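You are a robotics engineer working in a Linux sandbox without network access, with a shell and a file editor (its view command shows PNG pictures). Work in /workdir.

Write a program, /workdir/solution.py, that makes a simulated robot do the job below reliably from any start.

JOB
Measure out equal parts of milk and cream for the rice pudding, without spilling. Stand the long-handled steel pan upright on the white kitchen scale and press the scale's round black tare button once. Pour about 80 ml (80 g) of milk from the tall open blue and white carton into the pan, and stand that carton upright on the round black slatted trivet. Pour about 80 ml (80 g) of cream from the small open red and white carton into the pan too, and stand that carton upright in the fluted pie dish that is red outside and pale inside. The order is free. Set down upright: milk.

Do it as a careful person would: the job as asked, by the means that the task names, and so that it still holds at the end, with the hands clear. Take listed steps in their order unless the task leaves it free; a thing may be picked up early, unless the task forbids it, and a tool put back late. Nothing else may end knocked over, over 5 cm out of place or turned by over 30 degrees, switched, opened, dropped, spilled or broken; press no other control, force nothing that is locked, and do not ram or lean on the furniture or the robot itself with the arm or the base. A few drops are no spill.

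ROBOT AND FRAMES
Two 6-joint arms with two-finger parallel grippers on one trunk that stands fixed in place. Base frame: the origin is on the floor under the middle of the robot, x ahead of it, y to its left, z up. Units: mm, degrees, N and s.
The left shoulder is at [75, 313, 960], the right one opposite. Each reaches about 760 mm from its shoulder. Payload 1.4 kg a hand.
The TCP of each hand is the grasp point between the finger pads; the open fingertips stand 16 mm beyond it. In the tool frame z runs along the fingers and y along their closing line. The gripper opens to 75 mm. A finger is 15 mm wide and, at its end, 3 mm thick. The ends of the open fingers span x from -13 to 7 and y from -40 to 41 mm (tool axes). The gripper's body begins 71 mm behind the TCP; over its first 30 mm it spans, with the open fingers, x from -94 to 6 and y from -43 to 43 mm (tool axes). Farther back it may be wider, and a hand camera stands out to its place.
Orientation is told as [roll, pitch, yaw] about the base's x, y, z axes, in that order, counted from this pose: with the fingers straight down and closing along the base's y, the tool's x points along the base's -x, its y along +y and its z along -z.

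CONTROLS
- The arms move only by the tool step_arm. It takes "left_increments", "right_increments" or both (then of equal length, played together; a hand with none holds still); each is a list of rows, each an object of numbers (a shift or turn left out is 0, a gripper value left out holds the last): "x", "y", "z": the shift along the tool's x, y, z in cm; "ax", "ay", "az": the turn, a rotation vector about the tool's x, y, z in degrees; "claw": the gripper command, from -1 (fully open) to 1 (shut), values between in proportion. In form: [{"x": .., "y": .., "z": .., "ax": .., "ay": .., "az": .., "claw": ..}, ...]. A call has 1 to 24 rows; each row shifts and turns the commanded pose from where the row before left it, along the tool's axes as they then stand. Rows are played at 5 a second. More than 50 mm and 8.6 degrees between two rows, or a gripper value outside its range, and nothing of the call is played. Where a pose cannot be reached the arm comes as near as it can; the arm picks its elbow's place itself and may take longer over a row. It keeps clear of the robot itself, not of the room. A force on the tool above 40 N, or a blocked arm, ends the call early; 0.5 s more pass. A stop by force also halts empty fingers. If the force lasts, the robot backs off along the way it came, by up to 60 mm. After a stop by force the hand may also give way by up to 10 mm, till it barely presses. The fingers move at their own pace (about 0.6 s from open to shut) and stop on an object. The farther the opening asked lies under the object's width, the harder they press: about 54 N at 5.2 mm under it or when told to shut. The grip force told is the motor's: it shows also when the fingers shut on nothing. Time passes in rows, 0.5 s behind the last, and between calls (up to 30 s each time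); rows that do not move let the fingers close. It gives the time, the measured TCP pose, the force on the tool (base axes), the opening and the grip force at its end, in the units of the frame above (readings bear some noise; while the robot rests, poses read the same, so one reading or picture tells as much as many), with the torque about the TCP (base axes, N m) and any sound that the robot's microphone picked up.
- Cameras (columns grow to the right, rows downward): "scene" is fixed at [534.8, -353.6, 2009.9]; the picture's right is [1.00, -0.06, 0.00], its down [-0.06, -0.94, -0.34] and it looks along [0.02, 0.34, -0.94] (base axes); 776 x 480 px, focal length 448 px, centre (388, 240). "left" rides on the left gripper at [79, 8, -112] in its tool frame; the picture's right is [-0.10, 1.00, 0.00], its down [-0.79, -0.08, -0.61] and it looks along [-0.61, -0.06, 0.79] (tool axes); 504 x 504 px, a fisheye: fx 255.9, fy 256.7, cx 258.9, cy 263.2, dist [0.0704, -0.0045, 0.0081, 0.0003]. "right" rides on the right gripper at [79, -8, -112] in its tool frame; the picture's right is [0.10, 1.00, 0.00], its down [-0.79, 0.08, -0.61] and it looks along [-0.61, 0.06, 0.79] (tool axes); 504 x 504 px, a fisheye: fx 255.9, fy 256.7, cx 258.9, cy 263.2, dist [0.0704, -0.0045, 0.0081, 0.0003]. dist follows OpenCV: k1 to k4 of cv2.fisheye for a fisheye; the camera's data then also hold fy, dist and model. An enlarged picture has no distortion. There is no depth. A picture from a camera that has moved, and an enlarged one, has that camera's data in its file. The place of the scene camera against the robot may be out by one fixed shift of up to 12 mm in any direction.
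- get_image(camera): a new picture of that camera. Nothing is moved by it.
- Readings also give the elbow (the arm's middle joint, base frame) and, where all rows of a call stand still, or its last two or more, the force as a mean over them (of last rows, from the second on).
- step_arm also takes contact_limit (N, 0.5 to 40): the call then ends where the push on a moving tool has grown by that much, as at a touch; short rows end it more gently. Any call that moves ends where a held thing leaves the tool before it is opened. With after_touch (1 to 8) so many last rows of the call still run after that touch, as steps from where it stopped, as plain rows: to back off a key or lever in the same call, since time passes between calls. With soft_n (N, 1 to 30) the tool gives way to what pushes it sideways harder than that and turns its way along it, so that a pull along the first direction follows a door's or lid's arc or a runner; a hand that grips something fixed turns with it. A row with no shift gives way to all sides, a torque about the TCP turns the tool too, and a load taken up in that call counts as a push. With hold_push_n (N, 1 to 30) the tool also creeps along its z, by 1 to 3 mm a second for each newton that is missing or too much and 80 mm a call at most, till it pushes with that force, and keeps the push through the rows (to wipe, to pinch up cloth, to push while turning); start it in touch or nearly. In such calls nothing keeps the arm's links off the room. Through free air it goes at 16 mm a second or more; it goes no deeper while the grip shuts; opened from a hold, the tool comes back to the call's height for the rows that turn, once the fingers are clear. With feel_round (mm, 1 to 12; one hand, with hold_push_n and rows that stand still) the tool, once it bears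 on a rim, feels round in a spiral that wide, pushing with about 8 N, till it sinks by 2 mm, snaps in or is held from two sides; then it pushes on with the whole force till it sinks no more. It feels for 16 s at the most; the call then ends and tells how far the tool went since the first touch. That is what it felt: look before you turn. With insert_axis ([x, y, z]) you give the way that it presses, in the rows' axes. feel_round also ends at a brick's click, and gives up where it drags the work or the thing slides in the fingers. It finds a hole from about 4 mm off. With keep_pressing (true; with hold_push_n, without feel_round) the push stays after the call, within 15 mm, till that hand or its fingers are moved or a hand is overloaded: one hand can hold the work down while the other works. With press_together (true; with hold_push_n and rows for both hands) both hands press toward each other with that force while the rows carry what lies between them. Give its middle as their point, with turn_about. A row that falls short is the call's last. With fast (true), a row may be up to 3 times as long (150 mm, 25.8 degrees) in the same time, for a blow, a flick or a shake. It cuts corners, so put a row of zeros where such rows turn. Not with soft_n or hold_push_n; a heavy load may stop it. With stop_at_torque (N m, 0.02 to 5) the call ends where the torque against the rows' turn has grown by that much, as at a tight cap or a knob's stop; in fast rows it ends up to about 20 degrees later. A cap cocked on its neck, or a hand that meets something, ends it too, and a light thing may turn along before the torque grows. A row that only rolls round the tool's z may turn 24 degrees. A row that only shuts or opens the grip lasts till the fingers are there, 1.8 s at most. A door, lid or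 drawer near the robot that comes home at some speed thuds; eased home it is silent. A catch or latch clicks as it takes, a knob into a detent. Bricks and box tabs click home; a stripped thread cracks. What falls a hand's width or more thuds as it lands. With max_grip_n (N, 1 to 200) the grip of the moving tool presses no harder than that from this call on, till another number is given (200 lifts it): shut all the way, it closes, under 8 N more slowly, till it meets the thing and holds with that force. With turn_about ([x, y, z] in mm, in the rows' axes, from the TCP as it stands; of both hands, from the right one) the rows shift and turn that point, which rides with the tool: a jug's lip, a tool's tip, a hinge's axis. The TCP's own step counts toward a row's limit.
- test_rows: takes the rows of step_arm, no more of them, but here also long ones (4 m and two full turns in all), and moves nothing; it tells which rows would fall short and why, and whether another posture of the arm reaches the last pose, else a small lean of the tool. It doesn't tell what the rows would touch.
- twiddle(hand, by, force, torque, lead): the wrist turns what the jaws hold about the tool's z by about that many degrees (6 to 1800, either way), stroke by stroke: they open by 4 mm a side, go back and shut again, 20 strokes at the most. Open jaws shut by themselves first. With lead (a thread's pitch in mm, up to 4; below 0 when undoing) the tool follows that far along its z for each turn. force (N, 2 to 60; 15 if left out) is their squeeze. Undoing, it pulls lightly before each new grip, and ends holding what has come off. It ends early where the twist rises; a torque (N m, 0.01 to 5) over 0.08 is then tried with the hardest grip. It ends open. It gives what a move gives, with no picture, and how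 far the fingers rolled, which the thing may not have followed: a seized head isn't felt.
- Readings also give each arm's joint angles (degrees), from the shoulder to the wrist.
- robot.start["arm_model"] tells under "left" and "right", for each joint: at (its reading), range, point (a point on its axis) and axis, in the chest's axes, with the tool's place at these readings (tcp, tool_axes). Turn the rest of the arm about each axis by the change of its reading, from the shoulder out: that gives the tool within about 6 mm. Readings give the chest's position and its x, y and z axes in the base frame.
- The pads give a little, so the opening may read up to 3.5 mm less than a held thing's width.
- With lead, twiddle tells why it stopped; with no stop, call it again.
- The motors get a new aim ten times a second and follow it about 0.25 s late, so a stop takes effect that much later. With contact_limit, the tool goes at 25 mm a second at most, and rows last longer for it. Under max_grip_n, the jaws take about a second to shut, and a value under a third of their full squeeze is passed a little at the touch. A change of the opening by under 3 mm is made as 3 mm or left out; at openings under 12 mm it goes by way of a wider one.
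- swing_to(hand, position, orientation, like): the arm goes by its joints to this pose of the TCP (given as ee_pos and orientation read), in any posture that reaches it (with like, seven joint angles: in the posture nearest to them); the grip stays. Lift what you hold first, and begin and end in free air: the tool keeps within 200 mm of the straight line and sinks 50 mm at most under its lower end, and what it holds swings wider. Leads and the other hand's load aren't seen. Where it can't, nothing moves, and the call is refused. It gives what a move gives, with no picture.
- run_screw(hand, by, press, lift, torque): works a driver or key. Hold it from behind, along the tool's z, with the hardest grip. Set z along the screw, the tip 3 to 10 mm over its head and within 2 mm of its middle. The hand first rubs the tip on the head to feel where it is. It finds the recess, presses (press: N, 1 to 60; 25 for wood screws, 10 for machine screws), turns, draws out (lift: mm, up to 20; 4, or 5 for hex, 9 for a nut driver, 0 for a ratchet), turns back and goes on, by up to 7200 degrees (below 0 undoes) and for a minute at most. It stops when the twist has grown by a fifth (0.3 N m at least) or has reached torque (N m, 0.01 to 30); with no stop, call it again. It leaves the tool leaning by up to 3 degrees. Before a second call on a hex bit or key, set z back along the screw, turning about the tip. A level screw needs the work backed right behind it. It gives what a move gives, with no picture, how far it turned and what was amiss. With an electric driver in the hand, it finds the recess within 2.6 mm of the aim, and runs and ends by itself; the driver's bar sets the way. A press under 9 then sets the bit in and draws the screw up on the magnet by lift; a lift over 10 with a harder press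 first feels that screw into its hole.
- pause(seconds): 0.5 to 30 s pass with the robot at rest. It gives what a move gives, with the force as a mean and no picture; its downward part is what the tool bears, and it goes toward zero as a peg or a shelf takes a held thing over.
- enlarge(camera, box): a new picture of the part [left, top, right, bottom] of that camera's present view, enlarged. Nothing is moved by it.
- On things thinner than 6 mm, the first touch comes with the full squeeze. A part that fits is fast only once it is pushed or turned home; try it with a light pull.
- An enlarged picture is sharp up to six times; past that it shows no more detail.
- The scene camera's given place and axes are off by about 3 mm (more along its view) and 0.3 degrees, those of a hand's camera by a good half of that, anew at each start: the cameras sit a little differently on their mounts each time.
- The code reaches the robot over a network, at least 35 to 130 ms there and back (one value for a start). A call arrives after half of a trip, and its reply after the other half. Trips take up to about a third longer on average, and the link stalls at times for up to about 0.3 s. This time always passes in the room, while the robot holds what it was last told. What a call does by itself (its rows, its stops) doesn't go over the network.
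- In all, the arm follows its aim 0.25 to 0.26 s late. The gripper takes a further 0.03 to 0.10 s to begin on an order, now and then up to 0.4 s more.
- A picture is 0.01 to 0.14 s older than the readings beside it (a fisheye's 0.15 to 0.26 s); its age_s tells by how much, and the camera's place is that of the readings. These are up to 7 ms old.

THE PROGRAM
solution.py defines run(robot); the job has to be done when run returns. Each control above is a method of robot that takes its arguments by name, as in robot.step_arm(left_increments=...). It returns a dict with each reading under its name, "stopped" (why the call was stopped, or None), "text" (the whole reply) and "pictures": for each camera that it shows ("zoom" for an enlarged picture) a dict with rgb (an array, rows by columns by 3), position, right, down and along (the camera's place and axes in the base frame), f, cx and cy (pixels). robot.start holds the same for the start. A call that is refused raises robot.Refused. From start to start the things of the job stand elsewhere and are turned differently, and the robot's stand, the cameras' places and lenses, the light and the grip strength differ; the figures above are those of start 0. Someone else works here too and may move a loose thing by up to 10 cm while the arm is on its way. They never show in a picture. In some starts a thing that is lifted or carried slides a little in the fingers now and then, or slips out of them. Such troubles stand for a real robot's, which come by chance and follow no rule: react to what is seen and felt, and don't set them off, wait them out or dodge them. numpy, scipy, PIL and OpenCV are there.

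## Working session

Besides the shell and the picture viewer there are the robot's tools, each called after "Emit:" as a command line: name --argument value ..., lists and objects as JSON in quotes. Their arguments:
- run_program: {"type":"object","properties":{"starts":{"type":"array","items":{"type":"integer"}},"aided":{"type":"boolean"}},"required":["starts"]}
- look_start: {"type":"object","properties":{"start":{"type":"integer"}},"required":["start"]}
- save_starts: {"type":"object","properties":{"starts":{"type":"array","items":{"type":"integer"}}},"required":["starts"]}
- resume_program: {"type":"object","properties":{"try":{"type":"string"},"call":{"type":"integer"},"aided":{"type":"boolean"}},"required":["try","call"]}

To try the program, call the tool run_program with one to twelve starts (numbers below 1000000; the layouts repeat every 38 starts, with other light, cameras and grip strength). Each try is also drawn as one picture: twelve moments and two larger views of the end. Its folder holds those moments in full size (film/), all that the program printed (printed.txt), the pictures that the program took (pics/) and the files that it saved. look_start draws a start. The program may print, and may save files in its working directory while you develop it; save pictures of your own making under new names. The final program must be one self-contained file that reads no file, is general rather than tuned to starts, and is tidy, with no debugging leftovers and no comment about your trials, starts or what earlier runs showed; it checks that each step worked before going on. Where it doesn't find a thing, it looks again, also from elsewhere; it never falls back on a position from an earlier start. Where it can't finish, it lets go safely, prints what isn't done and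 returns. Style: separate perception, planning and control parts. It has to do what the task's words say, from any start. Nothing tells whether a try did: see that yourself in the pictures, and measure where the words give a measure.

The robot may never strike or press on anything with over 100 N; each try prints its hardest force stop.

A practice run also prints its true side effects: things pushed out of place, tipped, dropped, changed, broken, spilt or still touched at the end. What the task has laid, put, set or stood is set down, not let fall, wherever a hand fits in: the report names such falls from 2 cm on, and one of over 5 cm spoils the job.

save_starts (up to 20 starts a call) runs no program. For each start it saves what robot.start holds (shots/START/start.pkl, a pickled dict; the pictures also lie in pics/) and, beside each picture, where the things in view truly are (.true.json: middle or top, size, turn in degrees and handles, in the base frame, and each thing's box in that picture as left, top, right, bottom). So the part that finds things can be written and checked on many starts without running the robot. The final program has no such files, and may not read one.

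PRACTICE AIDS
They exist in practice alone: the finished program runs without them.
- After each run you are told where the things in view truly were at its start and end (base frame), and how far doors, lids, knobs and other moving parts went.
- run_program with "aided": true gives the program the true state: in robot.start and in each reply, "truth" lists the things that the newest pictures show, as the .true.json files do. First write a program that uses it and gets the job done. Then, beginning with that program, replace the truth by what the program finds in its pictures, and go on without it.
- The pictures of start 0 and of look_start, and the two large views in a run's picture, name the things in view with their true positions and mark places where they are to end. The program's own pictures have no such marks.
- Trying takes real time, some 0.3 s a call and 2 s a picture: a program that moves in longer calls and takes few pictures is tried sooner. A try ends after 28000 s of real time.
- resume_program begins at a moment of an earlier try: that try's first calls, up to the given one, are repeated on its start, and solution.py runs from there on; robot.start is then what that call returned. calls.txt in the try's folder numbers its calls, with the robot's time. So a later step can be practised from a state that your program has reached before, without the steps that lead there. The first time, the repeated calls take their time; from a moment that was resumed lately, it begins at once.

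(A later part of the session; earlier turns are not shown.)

```bash
cd /workdir; cat src/c_perception.py
```

```text
# ---------------------------------------------------------------------------
# Perception
# ---------------------------------------------------------------------------

def camera_pose(picture):
    pose = shift(*picture["position"])
    axes = np.array([picture["right"], picture["down"], picture["along"]]).T
    pose[:3, :3] = Rotation.from_matrix(axes).as_matrix()
    return pose


def sample(image, pixels):
    """Image values at an array of pixels."""
    flat = pixels.reshape(-1, 2).astype(np.float32)
    grid = np.resize(flat, (len(flat) // 512 + 1, 512, 2))
    values = cv2.remap(image, grid, None, cv2.INTER_LINEAR)
    return values.reshape(grid.shape[0] * 512, -1)[:len(flat)].reshape(pixels.shape[:-1] + image.shape[2:])


def ramp(value, low, high):
    return np.clip((value - low) / (high - low), 0.0, 1.0)


def ink(grey, size):
    """The share of light that is taken by dark things narrower than size."""
    return 1.0 - grey / (cv2.morphologyEx(grey, cv2.MORPH_CLOSE, np.ones((size, size))) + 1.0)


class View:
    """A picture of a hand camera, with the joint readings and openings of both arms."""

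    def __init__(self, side, picture, joints, gaps):
        self.side, self.joints, self.gaps = side, joints, gaps
        self.mount = inverse(arm_frames(side, joints[side])[-1]) @ camera_pose(picture)
        self.rgb = np.asarray(picture["rgb"], np.uint8)
        self.focus = np.array([picture["f"], picture.get("fy", picture["f"])])
        self.centre = np.array([picture["cx"], picture["cy"]]) - 0.5
        self.fisheye = picture.get("dist")
        self._maps = {}

    def _stretch(self, angle):
        return np.polyval([*self.fisheye[::-1], 1.0], angle * angle)

    def pixels(self, points):
        """Pixels of points in the camera's frame."""
        if self.fisheye is None:
            return points[..., :2] / np.maximum(points[..., 2:], 1.0) * self.focus + self.centre
        radius = np.hypot(points[..., 0], points[..., 1]) + 1e-9
        angle = np.minimum(np.arctan2(radius, points[..., 2]), 1.6)
        return points[..., :2] * (angle * self._stretch(angle) / radius)[..., None] * self.focus + self.centre

    def rays(self, pixels):
        """Directions of a fisheye's pixels in the camera's frame."""
        flat = (pixels - self.centre) / self.focus
        angle = radius = length(flat) + 1e-9
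        for _ in range(6):
            angle = radius / self._stretch(angle)
        return np.c_[flat * (np.sin(angle) / radius)[:, None], np.cos(angle)]

    def layer(self, name):
        """A map over the picture: "smooth", "clear", "edges", "striped", "spot" or a colour."""
        if name not in self._maps:
            if " or " in name:
                self._maps[name] = np.maximum(*map(self.layer, name.split(" or ")))
            else:
                makers = {"smooth": self._smooth, "clear": self._clear, "edges": self._edges,
                          "striped": self._striped, "spot": self._spot}
                self._maps[name] = makers[name]() if name in makers else self._colour(name)
        return self._maps[name]

    def _smooth(self):
        return 4.0 * (cv2.GaussianBlur(np.float32(self.rgb), (0, 0), 0.7) + 8.0) ** 0.75

    def _clear(self):
        """Where neither the gripper nor the lens's border is in the way."""
        hidden = np.zeros(self.rgb.shape[:2], np.uint8)
        inner = self.gaps[self.side] / 2
        finger = np.array([(8, inner - 1, 17), (-14, inner - 1, 17), (8, inner + 4, 17), (8, inner - 1, -70),
                           (-94, inner - 1, -70), (8, inner + 26, -66), (-60, inner + 26, -66)], float)
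        body = np.array(list(itertools.product((-94, 8), (-60, 0, 60), (-60, -101, -140))), float)
        for part in (finger, finger * (1, -1, 1), body):
            outline = self.pixels(carry(inverse(self.mount), part)).clip(-4000, 4000)
            cv2.fillConvexPoly(hidden, cv2.convexHull(outline.astype(np.int32)), 1)
        hidden[[0, -1]] = hidden[:, [0, -1]] = 1
        if self.fisheye is not None:
            rows, columns = np.indices(hidden.shape)
            hidden[np.hypot(columns - self.centre[0], rows - self.centre[1]) > 1.15 * self.focus[0]] = 1
        return 1.0 - cv2.dilate(hidden, np.ones((7, 7), np.uint8)).astype(np.float32)

    def _edges(self):
        """Edge directions as doubled angles, so that clutter averages out."""
        smooth = cv2.GaussianBlur(self.layer("smooth"), (0, 0), 0.7)
        dx, dy = cv2.Sobel(smooth, -1, 1, 0) / 8, cv2.Sobel(smooth, -1, 0, 1) / 8
        xx, yy, xy = (dx * dx).mean(2), (dy * dy).mean(2), (dx * dy).mean(2)
        field = np.dstack([xx - yy, 2 * xy]) / (xx + yy + 25.0)[..., None]
        return cv2.GaussianBlur(field, (0, 0), 1.2)

    def _striped(self):
        return ramp(length(cv2.GaussianBlur(self.layer("edges"), (0, 0), 2.0)), 0.1, 0.3)

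    def _spot(self):
        return ink(cv2.GaussianBlur(self.rgb.mean(2, np.float32), (0, 0), 1.0), 25)

    def _colour(self, name):
        red, green, blue = np.moveaxis(cv2.GaussianBlur(np.float32(self.rgb), (0, 0), 1.0) + 8.0, 2, 0)
        if name == "red":
            return ramp(red / np.maximum(green, blue), 2.0, 2.7) * ramp(red, 45.0, 70.0)
        if name == "blue":
            return ramp(blue / red, 1.3, 1.8) * ramp(blue, 35.0, 55.0)
        if name == "pale":
            return ramp(green, 70.0, 120.0) * ramp(green / red, 0.55, 0.7)
        return ramp(-red / green, -1.4, -1.22) * ramp(-green, -220.0, -140.0)


class World:
    """Estimates of the arms' errors and of the things' poses, with their covariance.

    An arm has six joint offsets, a shift of its base and an error of its
    camera's mount. A thing has a pose: in the base frame, or in the frame of
    the tool that holds it.
    """

    ARM_SPREAD = [0.7, 0.7, 0.7, 4.0, 2.0, 3.0, 20.0, 6.0, 5.0, 1.5, 1.5, 1.5, 0.17, 0.17, 0.17]
    ARM_DRIFT = [0.08, 0.1, 0.1, 0.18, 0.14, 0.14] + [0.0] * 9
    RESTING = [8.0, 8.0, 0.3, 0.1, 0.1, 5.0]
    GRIPPED = [5.0, 2.5, 5.0, 3.0, 6.0, 3.0]

    def __init__(self):
        self.slots = {side: np.arange(15) + 15 * k for k, side in enumerate(SIDES)}
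        self.slots.update({name: np.arange(6) + 30 + 6 * k for k, name in enumerate(MODELS)})
        self.mean = np.zeros(30 + 6 * len(MODELS))
        self.covariance = np.diag(np.square(self.ARM_SPREAD * 2 + self.RESTING * len(MODELS)))
        self.anchor, self.holder = {}, {}

    def part(self, name, state=None):
        return (self.mean if state is None else state)[self.slots[name]]

    def frames(self, side, joints, state=None):
        """The true frames of an arm at the given readings."""
        error = self.part(side, state)
        return [shift(*error[6:9]) @ frame for frame in arm_frames(side, joints + error[:6])]

    def tool(self, side, joints, state=None):
        return self.frames(side, joints, state)[-1]

    def joints(self, side, tool):
        """The readings at which the tool truly has the given poses."""
        error = self.part(side)
        return arm_joints(side, shift(*-error[6:9]) @ tool) - error[:6]

    def camera(self, view, state=None):
        error = to_pose(self.part(view.side, state)[9:])
        return self.tool(view.side, view.joints[view.side], state) @ error @ view.mount

    def pose(self, name, state=None):
        """A thing's pose in the base frame, or in the tool's frame if it is held."""
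        error = to_pose(self.part(name, state))
        pose = error @ self.anchor[name]
        if name not in self.holder:
            pose[:3, 3] = self.anchor[name][:3, 3] + error[:3, 3]
        return pose

    def frame(self, name, view, state=None):
        """The frame in which a thing's pose is given, at the time of a view."""
        side = self.holder.get(name)
        return self.tool(side, view.joints[side], state) if side else np.eye(4)

    def placed(self, name, view, state=None):
        """A thing's pose in the base frame at the time of a view."""
        return self.frame(name, view, state) @ self.pose(name, state)

    def seen(self, name, view, state=None):
        """A thing's pose in the frame of a view's camera."""
        return inverse(self.camera(view, state)) @ self.placed(name, view, state)

    def resting(self):
        return [name for name in self.anchor if name not in self.holder]

    def copy(self):
        twin = World()
        twin.adopt(self)
        return twin

    def adopt(self, twin):
        self.mean, self.covariance = twin.mean.copy(), twin.covariance.copy()
        self.anchor, self.holder = dict(twin.anchor), dict(twin.holder)

    def put(self, name, pose, holder=None):
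        """Start a new estimate of a thing's pose."""
        slot = self.slots[name]
        self.anchor[name], self.mean[slot] = pose, 0.0
        self.covariance[slot] = self.covariance[:, slot] = 0.0
        self.covariance[slot, slot] = np.square(self.GRIPPED if holder else self.RESTING)
        self.holder.pop(name, None)
        if holder:
            self.holder[name] = holder

    def drift(self):
        """Allow for the arms' errors changing with posture and load, and for things shifting."""
        for name, slot in self.slots.items():
            spread = self.ARM_DRIFT if name in SIDES else self.GRIPPED if name in self.holder else self.RESTING
            self.covariance[slot, slot] += np.square(spread) * (1.0 if name in SIDES else 0.05)

    def slope(self, function, state, slots):
        """Value of a function of the state, and its slope in the given entries."""
        value = function(state)
        steps = 0.01 * np.eye(len(state))[slots]
        return value, np.stack([function(state + step) - value for step in steps], -1) / 0.01

    def refine(self, state, measures):
        """One robust Gauss-Newton step; measures are (slots, slope, error, weight)."""
        information = np.linalg.inv(self.covariance)
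        pull = information @ (self.mean - state)
        for slots, slope, error, weight in measures:
            information[np.ix_(slots, slots)] += slope.T @ (slope * weight[:, None])
            pull[slots] += slope.T @ (weight * error)
        covariance = np.linalg.inv(information)
        return state + covariance @ pull, (covariance + covariance.T) / 2


def features(view):
    """The rays to the distinct spots of a picture, and the words that describe them."""
    grey = (16.0 * np.sqrt(view.rgb.mean(2))).clip(0, 255).astype(np.uint8)
    sift = cv2.SIFT_create(1200, contrastThreshold=0.015)
    spots, words = sift.detectAndCompute(grey, view.layer("clear").astype(np.uint8))
    if len(spots) < 3:
        return np.zeros((3, 3)), np.zeros((3, 128))
    return view.rays(np.array([spot.pt for spot in spots]) - 0.25), np.sqrt(words / (words.sum(1)[:, None] + 1e-6))


def match(first, second):
    """Pairs of rays to the same features in two pictures."""
    unlike = 1.0 - first[1] @ second[1].T
    best, nearest = unlike.argmin(1), np.partition(unlike, 1, axis=1)
    good = (unlike.argmin(0)[best] == np.arange(len(best))) & (nearest[:, 0] < 0.6 * nearest[:, 1])
    return np.stack([first[0][good], second[0][best[good]]], 1)


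def calibrate(world, views):
    """Find the arms' errors from the condition that rays to one feature meet.

    What is left over at each view is put down to a small turn of its camera.
    """
    found = [features(view) for view in views]
    pairs = {(i, j): match(found[i], found[j]) for i, j in itertools.combinations(range(len(views)), 2)}
    pairs = {key: rays for key, rays in pairs.items() if len(rays) >= 10}
    if not pairs:
        raise Trouble("the hand cameras show too little to calibrate the arms")
    numbers, rays = np.repeat(list(pairs), [len(rays) for rays in pairs.values()], 0), np.vstack(list(pairs.values()))

    def misses(state, turns=np.eye(4)):
        cameras = (np.array([world.camera(view, state) for view in views]) @ turns)[numbers]
        directions = np.einsum("nkij,nkj->nki", cameras[..., :3, :3], rays)
        normals = np.cross((cameras[:, 0] - cameras[:, 1])[:, None, :3, 3], directions)
        volume = np.sum(normals[:, 0] * directions[:, 1], 1)
        return volume / np.sqrt(np.sum(normals ** 2, (1, 2)) + 1.0) * views[0].focus[0]

    def small_turns(angles):
        return turn("x", angles[0::3]) @ turn("y", angles[1::3]) @ turn("z", angles[2::3])

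    state, slots = world.mean, np.arange(30)
    for width in (25, 20, 15, 10, 7, 5, 3, 2, 1.5, 1, 1, 1, 0.7, 0.7, 0.7):
        miss, slope = world.slope(misses, state, slots)
        weight = 0.15 / (width + miss ** 2 / width) ** 2
        state, covariance = world.refine(state, [(slots, slope, -miss, weight)])
    world.mean, world.covariance = state, covariance
    angles = least_squares(lambda angles: np.r_[misses(state, small_turns(angles)), 3.0 * angles],
                           np.zeros(3 * len(views)), loss="cauchy", f_scale=0.7, max_nfev=12).x
    for view, correction in zip(views, small_turns(angles)):
        view.mount = view.mount @ correction


def outline(edges, seen, view):
    """Pixels and normals of edge points for poses in a camera's frame, and which of them show."""
    eye = -np.einsum("...ji,...j->...i", seen[..., :3, :3], seen[..., :3, 3])[..., None, :] - edges[:, :3]
    shown = (np.sum(eye * edges[:, 6:9], -1) > 0) != (np.sum(eye * edges[:, 9:12], -1) > 0)
    pixels = view.pixels(carry(seen, edges[:, :3]))
    along = view.pixels(carry(seen, edges[:, :3] + edges[:, 3:6])) - pixels
    normals = along[..., ::-1] * (1, -1) / (length(along)[..., None] + 1e-9)
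    return pixels, normals, shown & (sample(view.layer("clear"), pixels) > 0.5)


def edge_score(world, name, edges, poses, views, points=64):
    """How well edges in the pictures run along edges of a thing, for each pose."""
    edges = edges[::max(1, len(edges) // points)]
    total, count = 0.0, 6.0 * len(views)
    for view in views:
        pixels, normals, shown = outline(edges, inverse(world.camera(view)) @ world.frame(name, view) @ poses, view)
        field, (x, y) = sample(view.layer("edges"), pixels), np.moveaxis(normals, -1, 0)
        total += np.sum(shown * (field[..., 0] * (x * x - y * y) + field[..., 1] * 2 * x * y), -1)
        count += shown.sum(-1)
    return np.maximum(total / count, 0.0)


def colour_score(world, patches, poses, views):
    """How well the colours in the pictures suit a model's patches, for each pose."""
    score = np.ones(len(poses))
    for colour, points, share in patches:
        total, count = 0.0, 0.1 * len(points) * len(views)
        for view in views:
            pixels = view.pixels(carry(inverse(world.camera(view)) @ poses, points))
            clear = sample(view.layer("clear"), pixels)
            total += np.sum(clear * sample(view.layer(colour), pixels), -1)
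            count += clear.sum(-1)
        score *= np.minimum(total / count / share, 1.0)
    return score


def grid(centre, reach, step, yaws=(0.0,)):
    """Upright poses around a place."""
    x, y, yaw = table(*[centre[k] + np.arange(-reach[k], reach[k] + 1, step) for k in (0, 1)], yaws)
    return shift(x, y, centre[2]) @ turn("z", yaw)


def search(world, name, views, centre, reach):
    """Upright poses within reach of a place that suit the pictures, the best first."""
    model = MODELS[name]

    def marks(poses):
        return colour_score(world, [(*model.mark, 1.0)], poses, views) if model.mark else np.zeros(len(poses))

    poses = grid(centre, reach, 7.0)
    for rival in set(world.resting()) - {name}:
        inside = MODELS[rival].distance(world.pose(rival), poses[:, :3, 3] + 9.0 * UP) < 15.0
        poses = poses[~inside | (centre[2] > COUNTER + 5.0) | inside.all()]
    scores = colour_score(world, model.patches, poses, views)
    if model.rims is not None:
        likely = scores >= 0.3 * scores.max()
        poses = poses[likely]
        scores = scores[likely] * edge_score(world, name, model.rims, poses, views, 24)
    found, wide = [], 6.0 if model.rims is not None else 30.0
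    for _ in range(5):
        pose = poses[scores.argmax()]
        scores = scores * (length(poses[:, :2, 3] - pose[:2, 3]) > 35.0 + wide)
        for span, step, turns in ((wide, 6.0, np.arange(0.0, model.symmetry or 1.0, 8.0)),
                                  (6.0, 2.0, np.arange(-6.0, 6.1, 2.0) if model.symmetry else np.zeros(1))):
            near = grid(pose[:3, 3], (span, span), step, heading(pose[:3, 0]) + turns)
            fits = edge_score(world, name, model.edges, near, views, 64 if model.rims is None else 200)
            pose = near[(fits * (1.0 + 0.3 * marks(near))).argmax()]
        twins = pose @ turn("z", np.arange(0.0, 360.0, model.symmetry or 360.0))
        found.append((fits.max() * colour_score(world, model.patches, pose[None], views)[0], twins[marks(twins).argmax()]))
    found.sort(key=lambda entry: -entry[0])
    return [pose for score, pose in found if score >= 0.6 * found[0][0]]


def nudge(world, name, views):
    """The pose near a thing's present one whose outline suits the pictures best."""
    model, pose, steps = MODELS[name], world.pose(name), np.arange(-6.0, 7.0)
    if name in world.holder:
        x, z, pitch = table(3.0 * steps, 2.0 * steps, 3.0 * steps)
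        poses = shift(x, 0.0, z) @ turn("y", pitch) @ pose
    else:
        poses = grid(pose[:3, 3], (12.0, 12.0), 2.0, heading(pose[:3, 0]) + (3.0 * steps if model.symmetry else 0.0))
    return poses[edge_score(world, name, model.edges, poses, views, 100).argmax()]


def in_sight(world, name, view, points):
    """Which points of a thing are hidden neither by any of the things nor by the other arm."""
    far = other(view.side)
    rays = between(carry(world.placed(name, view), points), world.camera(view)[:3, 3], np.linspace(0.01, 0.9, 30))
    gaps = ball_distance(rays, arm_balls(world.frames(far, view.joints[far]), view.gaps[far]))
    for thing in world.anchor:
        gaps = np.minimum(gaps, MODELS[thing].distance(world.placed(thing, view), rays) + 11.0 * (thing == name))
    return gaps.min(0) > 0.0


def face_score(world, name, views):
    """How far the part of a thing's face that is in sight shows its colour."""
    colour, points, share = MODELS[name].face
    values = [share] * 4
    for view in views:
        pixels = view.pixels(carry(world.seen(name, view), points))
        shown = in_sight(world, name, view, points + 8.0 * UP) & (sample(view.layer("clear"), pixels) > 0.5)
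        values += list(sample(view.layer(colour), pixels)[shown])
    return min(np.mean(values) / share, 1.0)


def measure_edges(view, pixels, normals, radius):
    """Distance along each normal to the strongest edge nearby that lies square to it, and its strength."""
    offsets, aside = np.arange(-radius - 1.0, radius + 1.1, 0.5), normals[:, None, ::-1] * (0.5, -0.5)
    spots = pixels[:, None] + offsets[:, None] * normals[:, None]
    left, profile, right = (sample(view.layer("smooth"), spots + side * aside) for side in (-1, 0, 1))
    change, offsets = length(profile[:, 2:] - profile[:, :-2]), offsets[1:-1]
    peak = length(right - left)[:, 1:-1] < 0.35 * change + 0.5
    peak[:, 1:-1] &= (change[:, 1:-1] >= change[:, :-2]) & (change[:, 1:-1] >= change[:, 2:])
    peak[:, [0, -1]] = False
    worth = peak * np.sqrt(change) * np.exp(-0.5 * (offsets / radius) ** 2)
    best, rows = worth.argmax(1).clip(1, len(offsets) - 2), np.arange(len(pixels))
    before, top, after = (change[rows, best + k] for k in (-1, 0, 1))
    fraction = np.clip(0.25 * (after - before) / np.maximum(2 * top - before - after, 1e-3), -0.25, 0.25)
    return offsets[best] + fraction, top * peak[rows, best]


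FEW_POINTS, GOOD_FIT, FAIR_FIT, POOR_FIT = 20.0, 0.8, 0.66, 0.5


class Fit(collections.namedtuple("Fit", "world count quality")):
    """A corrected world, the number of distinct outline points in view and their quality, about 1 for a true pose."""

    def evidence(self):
        return self.count * (self.quality - POOR_FIT)


def align(world, name, views):
    """Fit a thing's outline to the pictures."""
    model, fitted, edges = MODELS[name], world.copy(), MODELS[name].edges
    sights = [np.repeat(in_sight(world, name, view, edges[::3, :3]), 3)[:len(edges)] for view in views]
    for radius in (15, 11) * (name in world.holder) + (7, 5, 4, 3, 3, 2, 2):
        measures, count, hits = [], 0.0, 0.0
        for view, sight in zip(views, sights):
            pixels, normals, shown = outline(edges, fitted.seen(name, view), view)
            shown &= sight
            if shown.sum() < 6:
                continue
            points, pixels, normals = edges[shown, :3], pixels[shown], normals[shown]
            error, strength = measure_edges(view, pixels, normals, radius)
            owners = {view.side, name, world.holder.get(name, name)}
            slots = np.sort(np.concatenate([world.slots[owner] for owner in owners]))
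            seen, motion = world.slope(lambda state: world.seen(name, view, state), fitted.mean, slots)
            gradient = np.stack([np.sum((view.pixels(carry(seen, points) + step) - pixels) * normals, 1)
                                 for step in 0.01 * np.eye(3)], 1) / 0.01
            slope = np.einsum("ni,ijk,nj->nk", gradient, motion[:3], np.c_[points, np.ones(len(points))])
            distinct = 1.0 / np.exp(-cdist(pixels, pixels, "sqeuclidean") / 6.0).sum(1)
            weight = distinct * ramp(strength, 4.0, 25.0) / (1.0 + (2.0 * error / radius) ** 2) ** 2
            measures.append((slots, slope, error, weight * min(1.0, 25.0 / distinct.sum())))
            count, hits = count + distinct.sum(), hits + distinct @ ((abs(error) < 1.3) & (strength > 5.0))
        fitted.mean, fitted.covariance = world.refine(fitted.mean, measures)
    quality = hits / max(count, 1.0) / model.crispness
    return Fit(fitted, count, quality * face_score(fitted, name, views) if model.face else quality)


def best_fit(world, name, views, poses):
    """The best of the fits that begin at the given poses."""
    fits = []
    for pose in poses:
        trial = world.copy()
        trial.put(name, pose, world.holder.get(name))
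        fits.append(align(trial, name, views))
    return max(fits, key=Fit.evidence)


def detect(world, name, views, enough=FAIR_FIT):
    """Look for a thing around its last place and all over the counter; tells whether it is found."""
    poses = search(world, name, views, (600.0, 0.0, COUNTER), (320.0, 560.0))
    if name in world.anchor:
        poses += [world.pose(name), *search(world, name, views, world.pose(name)[:3, 3], (126.0, 126.0))]
    fit = best_fit(world, name, views, poses)
    found = fit.quality > enough and fit.count > 3.0 * FEW_POINTS
    if found:
        world.adopt(fit.world)
    return found


def track(world, name, views):
    """Follow a known thing, which may have been moved or have slid.

    Gives True if it is seen, False if its place is in plain view and empty, and else None.
    """
    model, pose, fit = MODELS[name], world.pose(name), align(world, name, views)
    if fit.count < FEW_POINTS:
        return None
    doubtful, bar = fit.quality < GOOD_FIT, fit.evidence()
    near = best_fit(world, name, views, [nudge(world, name, views)]) if doubtful else fit
    if near.quality > GOOD_FIT and near.evidence() > max(bar, 8.0) + 3.0 + 0.05 * near.count:
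        fit, bar = near, near.evidence()
    if doubtful and name not in world.holder:
        poses, period = np.array(search(world, name, views, pose[:3, 3], (126.0, 126.0))), model.symmetry or 1.0
        twists = period * np.round(heading((inverse(pose) @ poses)[:, :3, 0]) / period)
        far = best_fit(world, name, views, poses @ turn("z", -twists))
        twist = abs(heading((inverse(pose) @ far.world.pose(name))[:3, 0]))
        if far.quality > GOOD_FIT and far.evidence() > max(bar, 8.0) + 8.0 + twist / 8.0:
            fit = far
    if fit.quality > FAIR_FIT:
        world.adopt(fit.world)
        return True
    return False if fit.evidence() < -16.0 else None


def follow_print(world, name, earlier, view):
    """Follow a held carton by its print from one picture of its hand to the next; tells whether that worked."""
    model, held, lens = MODELS[name], world.pose(name), view.mount
    rays = match(features(earlier), features(view)) @ lens[:3, :3].T
    points = np.tile(lens[:3, 3], (len(rays), 1))
    for _ in range(20):
        points = points + model.distance(held, points).clip(max=50.0)[:, None] * rays[:, 0]
    printed = model.distance(held, points) < 0.5
    if printed.sum() < 7:
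        return False

    def motion(slide):
        return shift(slide[0], 0.0, slide[1]) @ turn("y", slide[2])

    def misses(slide):
        sights = carry(motion(slide), points[printed]) - lens[:3, 3]
        return (sights / length(sights)[:, None] - rays[printed, 1]) * view.focus[0]

    slide = np.zeros(3)
    for width in (20.0, 4.0, 1.0):
        slide = least_squares(lambda slide: np.r_[misses(slide).ravel(), 0.1 * slide], slide,
                              loss="cauchy", f_scale=width).x
    agreed = length(misses(slide)) < 2.0
    if agreed.sum() < max(6, 0.5 * len(agreed)):
        return False
    world.put(name, motion(slide) @ held, view.side)
    return True


def observe(world, earlier, views):
    """Follow the known things from earlier pictures to new ones; gives those that are seen and those that are gone."""
    world.drift()
    signs = {name: True for old, new in zip(earlier, views) for name in CARTONS
             if world.holder.get(name) == new.side and follow_print(world, name, old, new)}
    signs.update({name: track(world, name, views) for name in MODELS if name in set(world.anchor) - set(signs)})
    return {name for name in signs if signs[name]}, [name for name in world.resting() if signs[name] is False]


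def displaced(before, world):
    """The resting things that stand otherwise than they did before."""
    changes = {name: to_vector(inverse(before.pose(name)) @ world.pose(name)) for name in before.resting()}
    return [name for name, change in changes.items() if length(change[:3]) > 20.0 or abs(change[5]) > 20.0]
```

```bash
cd /workdir; cat src/f_control.py; cat src/b_models.py
```

```text
# ---------------------------------------------------------------------------
# Control
# ---------------------------------------------------------------------------

STIFFNESS = np.array([80.0, 80.0, 80.0, 10.0, 10.0, 10.0])
FRICTION = np.array([0.2, 0.7, 0.55, 0.35, 0.25, 0.3])
FINGERS_DOWN = turn("y", 180.0)
ROW_TIME, ROWS_PER_CALL = 0.2, 24
FREE_SPEED, CARRY_SPEED, NEAR_SPEED = 190.0, 130.0, 55.0


def eased(count):
    return (1.0 - np.cos(np.pi * np.arange(1, count + 1) / count)) / 2


class Arm:
    """Turns joint aims into rows, making up for the joints' friction and give.

    force is the weight that the tool is to bear, acting at point in its frame.
    """

    def __init__(self, side, reply):
        self.side, self.claw, self.force, self.point = side, -1.0, 0.0, np.zeros(3)
        self.read(reply)
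        self.restart(self.joints)

    def read(self, reply):
        roll, pitch, yaw = reply[self.side + "_orientation"]
        attitude = turn("z", yaw) @ turn("y", pitch) @ turn("x", roll) @ FINGERS_DOWN
        self.reading = shift(*reply[self.side + "_ee_pos"]) @ attitude
        self.joints = np.delete(reply[self.side + "_joint angles"], 2)
        self.gap = reply[self.side + "_finger_gap"]

    def restart(self, aim):
        """Go on from joint angles that the motors have been given."""
        self.command, self.aim, self.bias, self.sense = arm_frames(self.side, aim)[-1], aim, np.zeros(6), np.zeros(6)

    def give(self, joints):
        """The degrees by which the joints give under each newton of weight."""
        nudged = arm_frames(self.side, joints + 0.01 * np.eye(7, 6))[-1]
        heights = carry(nudged, self.point[None])[:, 0, 2] / 1000.0
        return np.degrees((heights[6] - heights[:6]) / np.radians(0.01) / STIFFNESS)

    def rows(self, aim):
        """The rows that lead to the next aim."""
        self.sense = np.where(abs(aim - self.aim) > 0.03, np.sign(aim - self.aim), self.sense)
        self.aim, rows = aim, []
        goal = arm_frames(self.side, aim + self.bias + self.sense * FRICTION - self.force * self.give(aim))[-1]
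        step = to_vector(inverse(self.command) @ goal)
        for left in range(int(max(length(step[:3]) / 47.0, length(step[3:]) / 8.3)) + 1, 0, -1):
            step = to_vector(inverse(self.command) @ goal) / left
            self.command = self.command @ to_pose(step)
            values = (*step[:3] / 10.0, *step[3:], self.claw)
            rows.append(dict(zip(("x", "y", "z", "ax", "ay", "az", "claw"), map(float, values))))
        return rows

    def correct(self, weighing):
        """Take up what the joints are off their aim; tells whether there was anything to take up."""
        error = self.aim - self.joints
        off = abs(error) > 0.16
        self.sense = np.where(off, np.sign(error), self.sense)
        if weighing:
            give = self.give(self.aim)
            extra = -0.8 * (give / FRICTION) @ (error / FRICTION) / np.sum((give / FRICTION) ** 2)
            extra = np.clip(extra, -1.5, 1.5)
            self.force, error = self.force + extra, error + extra * give
        self.bias = np.clip(self.bias + 0.85 * off * error, -4.0, 4.0)
        return off.any()


class Body:
    """Moves the arms to true poses, takes the pictures and notices when a load is lost."""

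    def __init__(self, robot, world):
        self.robot, self.world, self.time = robot, world, robot.start["time"]
        self.arms = {side: Arm(side, robot.start) for side in SIDES}
        self.lenses = {side: self._view(side, robot.start, side) for side in SIDES}

    def joints(self):
        return {side: arm.joints for side, arm in self.arms.items()}

    def gaps(self):
        return {side: arm.gap for side, arm in self.arms.items()}

    def tool(self, side):
        """The true pose that a tool is aimed at."""
        return self.world.tool(side, self.arms[side].aim)

    def load(self, side):
        return next(((name, self.world.pose(name)) for name, holder in self.world.holder.items() if holder == side), None)

    def holds(self, side, name):
        return abs(self.arms[side].gap - MODELS[name].width) < 4.5

    def _read(self, reply):
        self.time = reply["time"]
        for arm in self.arms.values():
            arm.read(reply)

    def _send(self, rows):
        count = max(map(len, rows.values()))
        for first in range(0, count, ROWS_PER_CALL):
            reply = self.robot.step_arm(**{side + "_increments": (part + [{}] * count)[first:count][:ROWS_PER_CALL]
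                                           for side, part in rows.items()})
            self._read(reply)
            stopped = reply["stopped"] or ("out of reach" in reply["text"] and "it is out of reach")
            if stopped:
                for side in rows:
                    self.arms[side].restart(self.arms[side].joints)
            self._check_loads()
            if stopped:
                raise Setback(f"a move was stopped: {stopped}")

    def _check_loads(self):
        for name, side in list(self.world.holder.items()):
            if not self.holds(side, name):
                pose = self.world.tool(side, self.arms[side].joints) @ self.world.pose(name)
                self.world.put(name, upright(pose, COUNTER))
                self.arms[side].force = 0.0
                raise Lost(name)

    def play(self, side, aims):
        self._send({side: [row for aim in aims for row in self.arms[side].rows(aim)]})

    def home(self, side, joints):
        """Move an arm to joint angles by an absolute command, from which the rows then count exactly."""
        tool = arm_frames(side, joints)[-1]
        attitude = Rotation.from_matrix((tool @ FINGERS_DOWN)[:3, :3]).as_euler("xyz", degrees=True)
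        self._read(self.robot.swing_to(hand=side, position=tool[:3, 3].tolist(), orientation=attitude.tolist(),
                                       like=np.insert(joints, 2, 0.0).tolist()))
        self.arms[side].restart(joints)

    def swing(self, goals):
        """Move both arms by their joints."""
        count = int(max(abs(goals[side] - self.arms[side].aim).max() for side in SIDES) / 3.4) + 3
        self._send({side: [row for aim in between(arm.aim, goals[side], eased(count)) for row in arm.rows(aim)]
                    for side, arm in self.arms.items()})

    def follow(self, side, tools):
        """Take a tool through true poses, one for each row."""
        aims = self.world.joints(side, tools)
        if not ((aims > JOINT_MIN - 4.0) & (aims < JOINT_MAX + 3.0)).all():
            raise Setback(f"a pose is out of the {side} arm's reach")
        self.play(side, aims)

    def go(self, side, tool, speed=NEAR_SPEED):
        """Move a tool straight to a true pose, gently from rest to rest."""
        start, goal = hand_state(self.tool(side)), hand_state(tool)
        joint_way = np.nan_to_num(abs(self.world.joints(side, tool) - self.arms[side].aim)).max()
        count = int(np.pi / 2 * max(span(start, goal) / speed / ROW_TIME, joint_way / 5.5)) + 2
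        pieces = -(-count // ROWS_PER_CALL)
        for piece in range(pieces):
            self.follow(side, hand_pose(*between(start, goal, (piece + eased(count // pieces)) / pieces).T))

    def trim(self, side, rounds=2, weighing=False):
        """Bring the joints onto their aim."""
        arm = self.arms[side]
        for _ in range(rounds):
            if arm.correct(weighing):
                self.play(side, [arm.aim] * 2)

    def bear(self, side, force, rows=4):
        """Change the weight that a tool bears bit by bit; below zero it presses down."""
        arm, steps = self.arms[side], []
        for arm.force in np.linspace(arm.force, force, rows + 1)[1:]:
            steps += arm.rows(arm.aim)
        self._send({side: steps})

    def set_gap(self, side, gap):
        arm = self.arms[side]
        claw = 1.0 - 2.0 * gap / OPENING
        if claw != arm.claw:
            arm.claw = claw
            self.play(side, [arm.aim] * 5)

    def wait(self, seconds):
        self._read(self.robot.pause(seconds=seconds))
        self._check_loads()

    def _view(self, side, reply, picture):
        return View(side, reply["pictures"][picture], self.joints(), self.gaps())

    def views(self):
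        """A picture from each hand, taken once the arms are still."""
        for _ in range(5):
            before = self.joints()
            self.wait(0.5)
            if all(abs(joints - before[side]).max() < 0.25 for side, joints in self.joints().items()):
                break
        self.lenses = {side: self._view(side, self.robot.get_image(camera=side), side) for side in SIDES}
        return list(self.lenses.values())

    def close_up(self, side, point, radius):
        """An enlarged picture of a ball around a point, or None if it lies outside the camera's view."""
        lens = self.lenses[side]
        inside = carry(inverse(self.world.tool(side, self.arms[side].joints) @ lens.mount), point[None])
        if inside[0, 2] < 0.6 * length(inside[0]):
            return None
        half = np.clip(1.2 * radius * lens.focus[0] / length(inside[0]), 42.0, 110.0)
        box = (lens.pixels(inside)[0] + [[-half], [half]]).clip(0, len(lens.rgb)).ravel()
        return self._view(side, self.robot.enlarge(camera=side, box=[int(edge) for edge in box]), "zoom")


class Doser:
    """Tells from the weight poured so far how to tilt a carton next."""

    UNSETTLED = 7.0  # grams that the display only shows once the liquid has come to rest

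    def __init__(self, model, portion, grams, time):
        self.model, self.goal, self.grams, self.time = model, portion - self.UNSETTLED, grams, time
        self.first, self.rate, self.flowing = grams, 0.0, False

    def note(self, grams, time):
        self.rate += 0.7 * (max(grams - self.grams, 0.0) / (time - self.time) - self.rate)
        self.grams, self.time = grams, time
        self.flowing |= abs(grams - self.first) >= 2.0

    def enough(self):
        return self.flowing and self.grams + 0.9 * self.rate >= self.goal

    def surface(self, tilt):
        """The length of the liquid's surface when it is level with the lip."""
        depth = self.model.width if tilt < 90.0 else self.model.width / 2 - self.model.lip[0]
        return min(self.model.height, depth / max(abs(np.cos(np.radians(tilt))), 1e-3))

    def degrees(self, tilt, head):
        """The change of tilt that raises the liquid at the lip by so many mm."""
        return np.degrees(2.0 * head / self.surface(tilt))

    def step(self, tilt):
        if not self.flowing:
            return min(self.degrees(tilt, 2.5 if self.goal - self.grams > 35.0 else 0.8), 3.5)
        wanted = np.clip((self.goal - self.grams) / 3.5, 2.0, 6.0)
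        sinking = 1000.0 * wanted / (self.model.width * self.surface(tilt))
        return np.clip(self.degrees(tilt, 0.8 * sinking + 0.2 * (wanted - self.rate)), -3.0, 2.0)

# ---------------------------------------------------------------------------
# Models of the things: each has its origin in the middle of its foot
# ---------------------------------------------------------------------------

EDGE_STEP = 6.0


def line(start, end, face=UP, next_face=-UP):
    """Edge points as rows of place, tangent and the normals of the two faces."""
    start, end = np.array(start, float), np.array(end, float)
    count = max(2, int(length(end - start) / EDGE_STEP))
    places = start + np.outer((np.arange(count) + 0.5) / count, end - start)
    rest = np.r_[(end - start) / length(end - start), face, next_face]
    return np.c_[places, np.tile(rest, (count, 1))]


def arc(centre, radius, start=0.0, end=360.0, wall=0):
    """A level arc; with wall = 1 or -1 the top or the foot of an outer wall."""
    count = max(3, int(np.radians(end - start) * max(radius, 15.0) / EDGE_STEP))
    angle = np.radians(start + (end - start) * (np.arange(count) + 0.5) / count)
    out = np.c_[np.cos(angle), np.sin(angle), 0 * angle]
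    up = np.tile(UP, (count, 1))
    return np.c_[centre + radius * out, np.cross(up, out), up * (wall or 1), out if wall else -up]


def rectangle(centre, depth, width, corner=0.0, wall=0):
    """A level rectangle, with wall as for an arc."""
    parts, half = [], np.array([depth, width, 0.0]) / 2
    for quarter in range(4):
        out, along = turn("z", 90.0 * quarter)[:3, :2].T
        middle, run = centre + out * half, along * (abs(along) @ half - corner)
        parts.append(line(middle - run, middle + run, UP * (wall or 1), out if wall else -UP))
        if corner:
            parts.append(arc(middle + run - out * corner, corner, 90.0 * quarter, 90.0 * quarter + 90.0, wall))
    return np.vstack(parts)


def rod(start, end, across, depth, sides):
    """The long edges of a round rod, of which two make its outline from any side."""
    start, end = np.array(start, float), np.array(end, float)
    first = np.array([0.0, 1.0, 0.0])
    second = np.cross(end - start, first) / length(end - start)
    angle = np.arange(2 * sides + 1)[:, None] * np.pi / sides
    places = across * np.cos(angle) * first + depth * np.sin(angle) * second
    normals = depth * np.cos(angle) * first + across * np.sin(angle) * second
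    return np.vstack([line(start + places[k], end + places[k], normals[k - 1], normals[k + 1])
                      for k in range(1, 2 * sides, 2)])


def lathe(profile):
    """The level edges of a turned body whose profile is given as radii and heights, from its foot up."""
    profile, parts = np.array(profile, float), []
    runs = np.diff(profile, axis=0)
    for (radius, z), faces in zip(profile[1:], zip(runs, runs[1:])):
        part = arc(z * UP, radius, wall=1)
        parts.append(np.hstack([part[:, :6], *[rise * part[:, 9:] - run * UP for run, rise in faces]]))
    return np.vstack(parts)


def ring(radius, z, count):
    angle = np.linspace(0.0, 2 * np.pi, count, endpoint=False)
    return np.c_[radius * np.cos(angle), radius * np.sin(angle), np.full(count, z)]


def walls(middle, half, rounding):
    """Points on the upright walls of a box with rounded upright edges."""
    half = np.array(half)
    points = np.transpose(table(*[np.linspace(-size, size, int(size / 20.0) + 2) for size in half]))
    points = points[(abs(points[:, :2]) == half[:2]).any(1)]
    core = points[:, :2].clip(rounding - half[:2], half[:2] - rounding)
    out = points[:, :2] - core
    return np.c_[core + out * rounding / (length(out)[:, None] + 1e-9), points[:, 2]] + middle


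class Model:
    """What a thing looks like and the room it takes up.

    edges: its outline; solids: boxes with rounded upright edges as (middle, half
    size, rounding); symmetry: the turn after which its outline is the same, 0 for
    a round thing; crispness: the share of its outline that pictures usually show;
    rims: the part of it that is the same however the thing is turned; patches:
    (colour, points, share of them that show it); mark: (colour, points) that tell
    how it is turned; face: a patch on its surface that bears out a faint outline.
    """

    width = 7.4

    def __init__(self, edges, solids, symmetry, crispness, rims=None, patches=(), mark=None, face=None):
        self.edges, self.solids, self.symmetry, self.crispness = np.vstack(edges), solids, symmetry, crispness
        self.rims, self.patches, self.mark, self.face = rims, patches, mark, face
        self.skin = np.vstack([walls(*solid) for solid in solids])

    def distance(self, pose, points):
        """Distance from points to the thing at a pose, below zero inside it."""
        inside, nearest = carry(inverse(pose), points.reshape(-1, 3)), np.inf
        for middle, half, rounding in self.solids:
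            x, y, z = (abs(inside - middle) - half + (rounding, rounding, 0.0)).T
            flat = np.hypot(x.clip(0), y.clip(0)) + np.maximum(x, y).clip(max=0) - rounding
            nearest = np.minimum(nearest, np.hypot(flat.clip(0), z.clip(0)) + np.maximum(flat, z).clip(max=0))
        return nearest.reshape(points.shape[:-1])


class Carton(Model):
    """An open carton with a short spout in the middle of its flat top."""

    def __init__(self, width, height, colour):
        self.width, self.height = width, height
        self.lip = np.array([10.0, 0.0, height + 13.0])
        edges = [rectangle(0 * UP, width, width, wall=-1), rectangle(height * UP, width, width, wall=1)]
        for quarter in range(4):
            a, b = turn("z", 90.0 * quarter)[:3, :2].T
            edges.append(line((a + b) * width / 2, (a + b) * width / 2 + height * UP, a, b))
        core = np.vstack([ring(0.3 * width, z, 4) for z in np.linspace(0.1, 0.9, 5) * height])
        solids = [(UP * height / 2, (width / 2 + 1, width / 2 + 1, height / 2), 0.0),
                  (UP * (height + 6.5), (12.0, 12.0, 6.5), 12.0)]
        super().__init__(edges, solids, 90.0, 0.76, patches=[(colour + " or pale", core, 1.0), (colour, core, 0.15)])


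PAN_RIM, PAN_HEIGHT = 70.0, 72.0
SCALE_TOP, PLATFORM = 18.0, np.array([18.0, 0.0, 18.0])
DISPLAY, BUTTON = np.array([-86.0, 0.0, 18.0]), np.array([-86.0, -55.0, 21.0])
TRIVET_TOP, DISH_FLOOR = 18.0, 7.0
SLATS = np.vstack([ring(radius, TRIVET_TOP, int(radius / 4)) for radius in (25.0, 52.0, 76.0)])
HANDLE = between(np.array([125.0, 0.0, 66.0]), np.array([200.0, 0.0, 84.0]), np.linspace(0.0, 1.0, 10))
CARTONS = ("milk", "cream")

MODELS = {
    "dish": Model(
        [arc(42.5 * UP, 128.0)], [(22.5 * UP, (130.0, 130.0, 22.5), 130.0)], 0.0, 0.88,
        rims=arc(42.5 * UP, 128.0),
        patches=[("pale", np.vstack([ring(105.0, 43.0, 12), ring(50.0, 43.0, 6)]), 1.0),
                 ("red", ring(110.0, 15.0, 16), 0.1)]),
    "milk": Carton(66.8, 220.5, "blue"),
    "cream": Carton(53.3, 120.5, "red"),
    "scale": Model(
        [rectangle(16.5 * UP, 218.0, 170.0, 17.0, wall=1), rectangle(12.0 * UP, 220.0, 170.0, 17.0, wall=-1),
         rectangle(DISPLAY, 22.0, 60.0), arc(BUTTON - 2.5 * UP, 8.5)],
        [(9.0 * UP, (110.0, 85.0, 9.0), 17.0)], 180.0, 0.9, mark=("spot", ring(4.0, 0.0, 6) + BUTTON),
        patches=[("pale", np.vstack([ring(75.0, SCALE_TOP, 12), ring(35.0, SCALE_TOP, 6)]), 1.0)]),
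    "pan": Model(
        [arc(PAN_HEIGHT * UP, PAN_RIM, -60.0, 240.0), rod((105.0, 0.0, 59.0), (205.0, 0.0, 82.0), 14.0, 11.0, 8),
         rod((78.0, 0.0, 54.0), (103.0, 0.0, 58.5), 11.5, 8.5, 8), rod(5.0 * UP, 60.0 * UP, 65.7, 65.7, 24),
         lathe([(0.0, 0.0), (61.0, 0.0), (64.3, 1.5), (65.7, 5.0), (65.7, 60.0)])],
        [(38.0 * UP, (71.0, 71.0, 38.0), 71.0), ((105.0, 0.0, 60.0), (40.0, 14.0, 18.0), 5.0),
         ((180.0, 0.0, 79.0), (40.0, 17.0, 20.0), 10.0)], 360.0, 0.66,
        rims=arc(PAN_HEIGHT * UP, PAN_RIM), mark=("pale", ring(5.0, 57.0, 6) + (88.0, 0.0, 0.0)),
        face=("grey", HANDLE, 0.8)),
    "trivet": Model(
        [arc(17.0 * UP, 89.5, wall=1), arc(10.0 * UP, 89.5, wall=-1)],
        [(9.0 * UP, (90.0, 90.0, 9.0), 90.0)], 0.0, 0.7,
        rims=arc(17.0 * UP, 89.5), patches=[("grey", SLATS, 0.9), ("striped", SLATS, 0.6)], face=("grey", SLATS, 0.9)),
}
```

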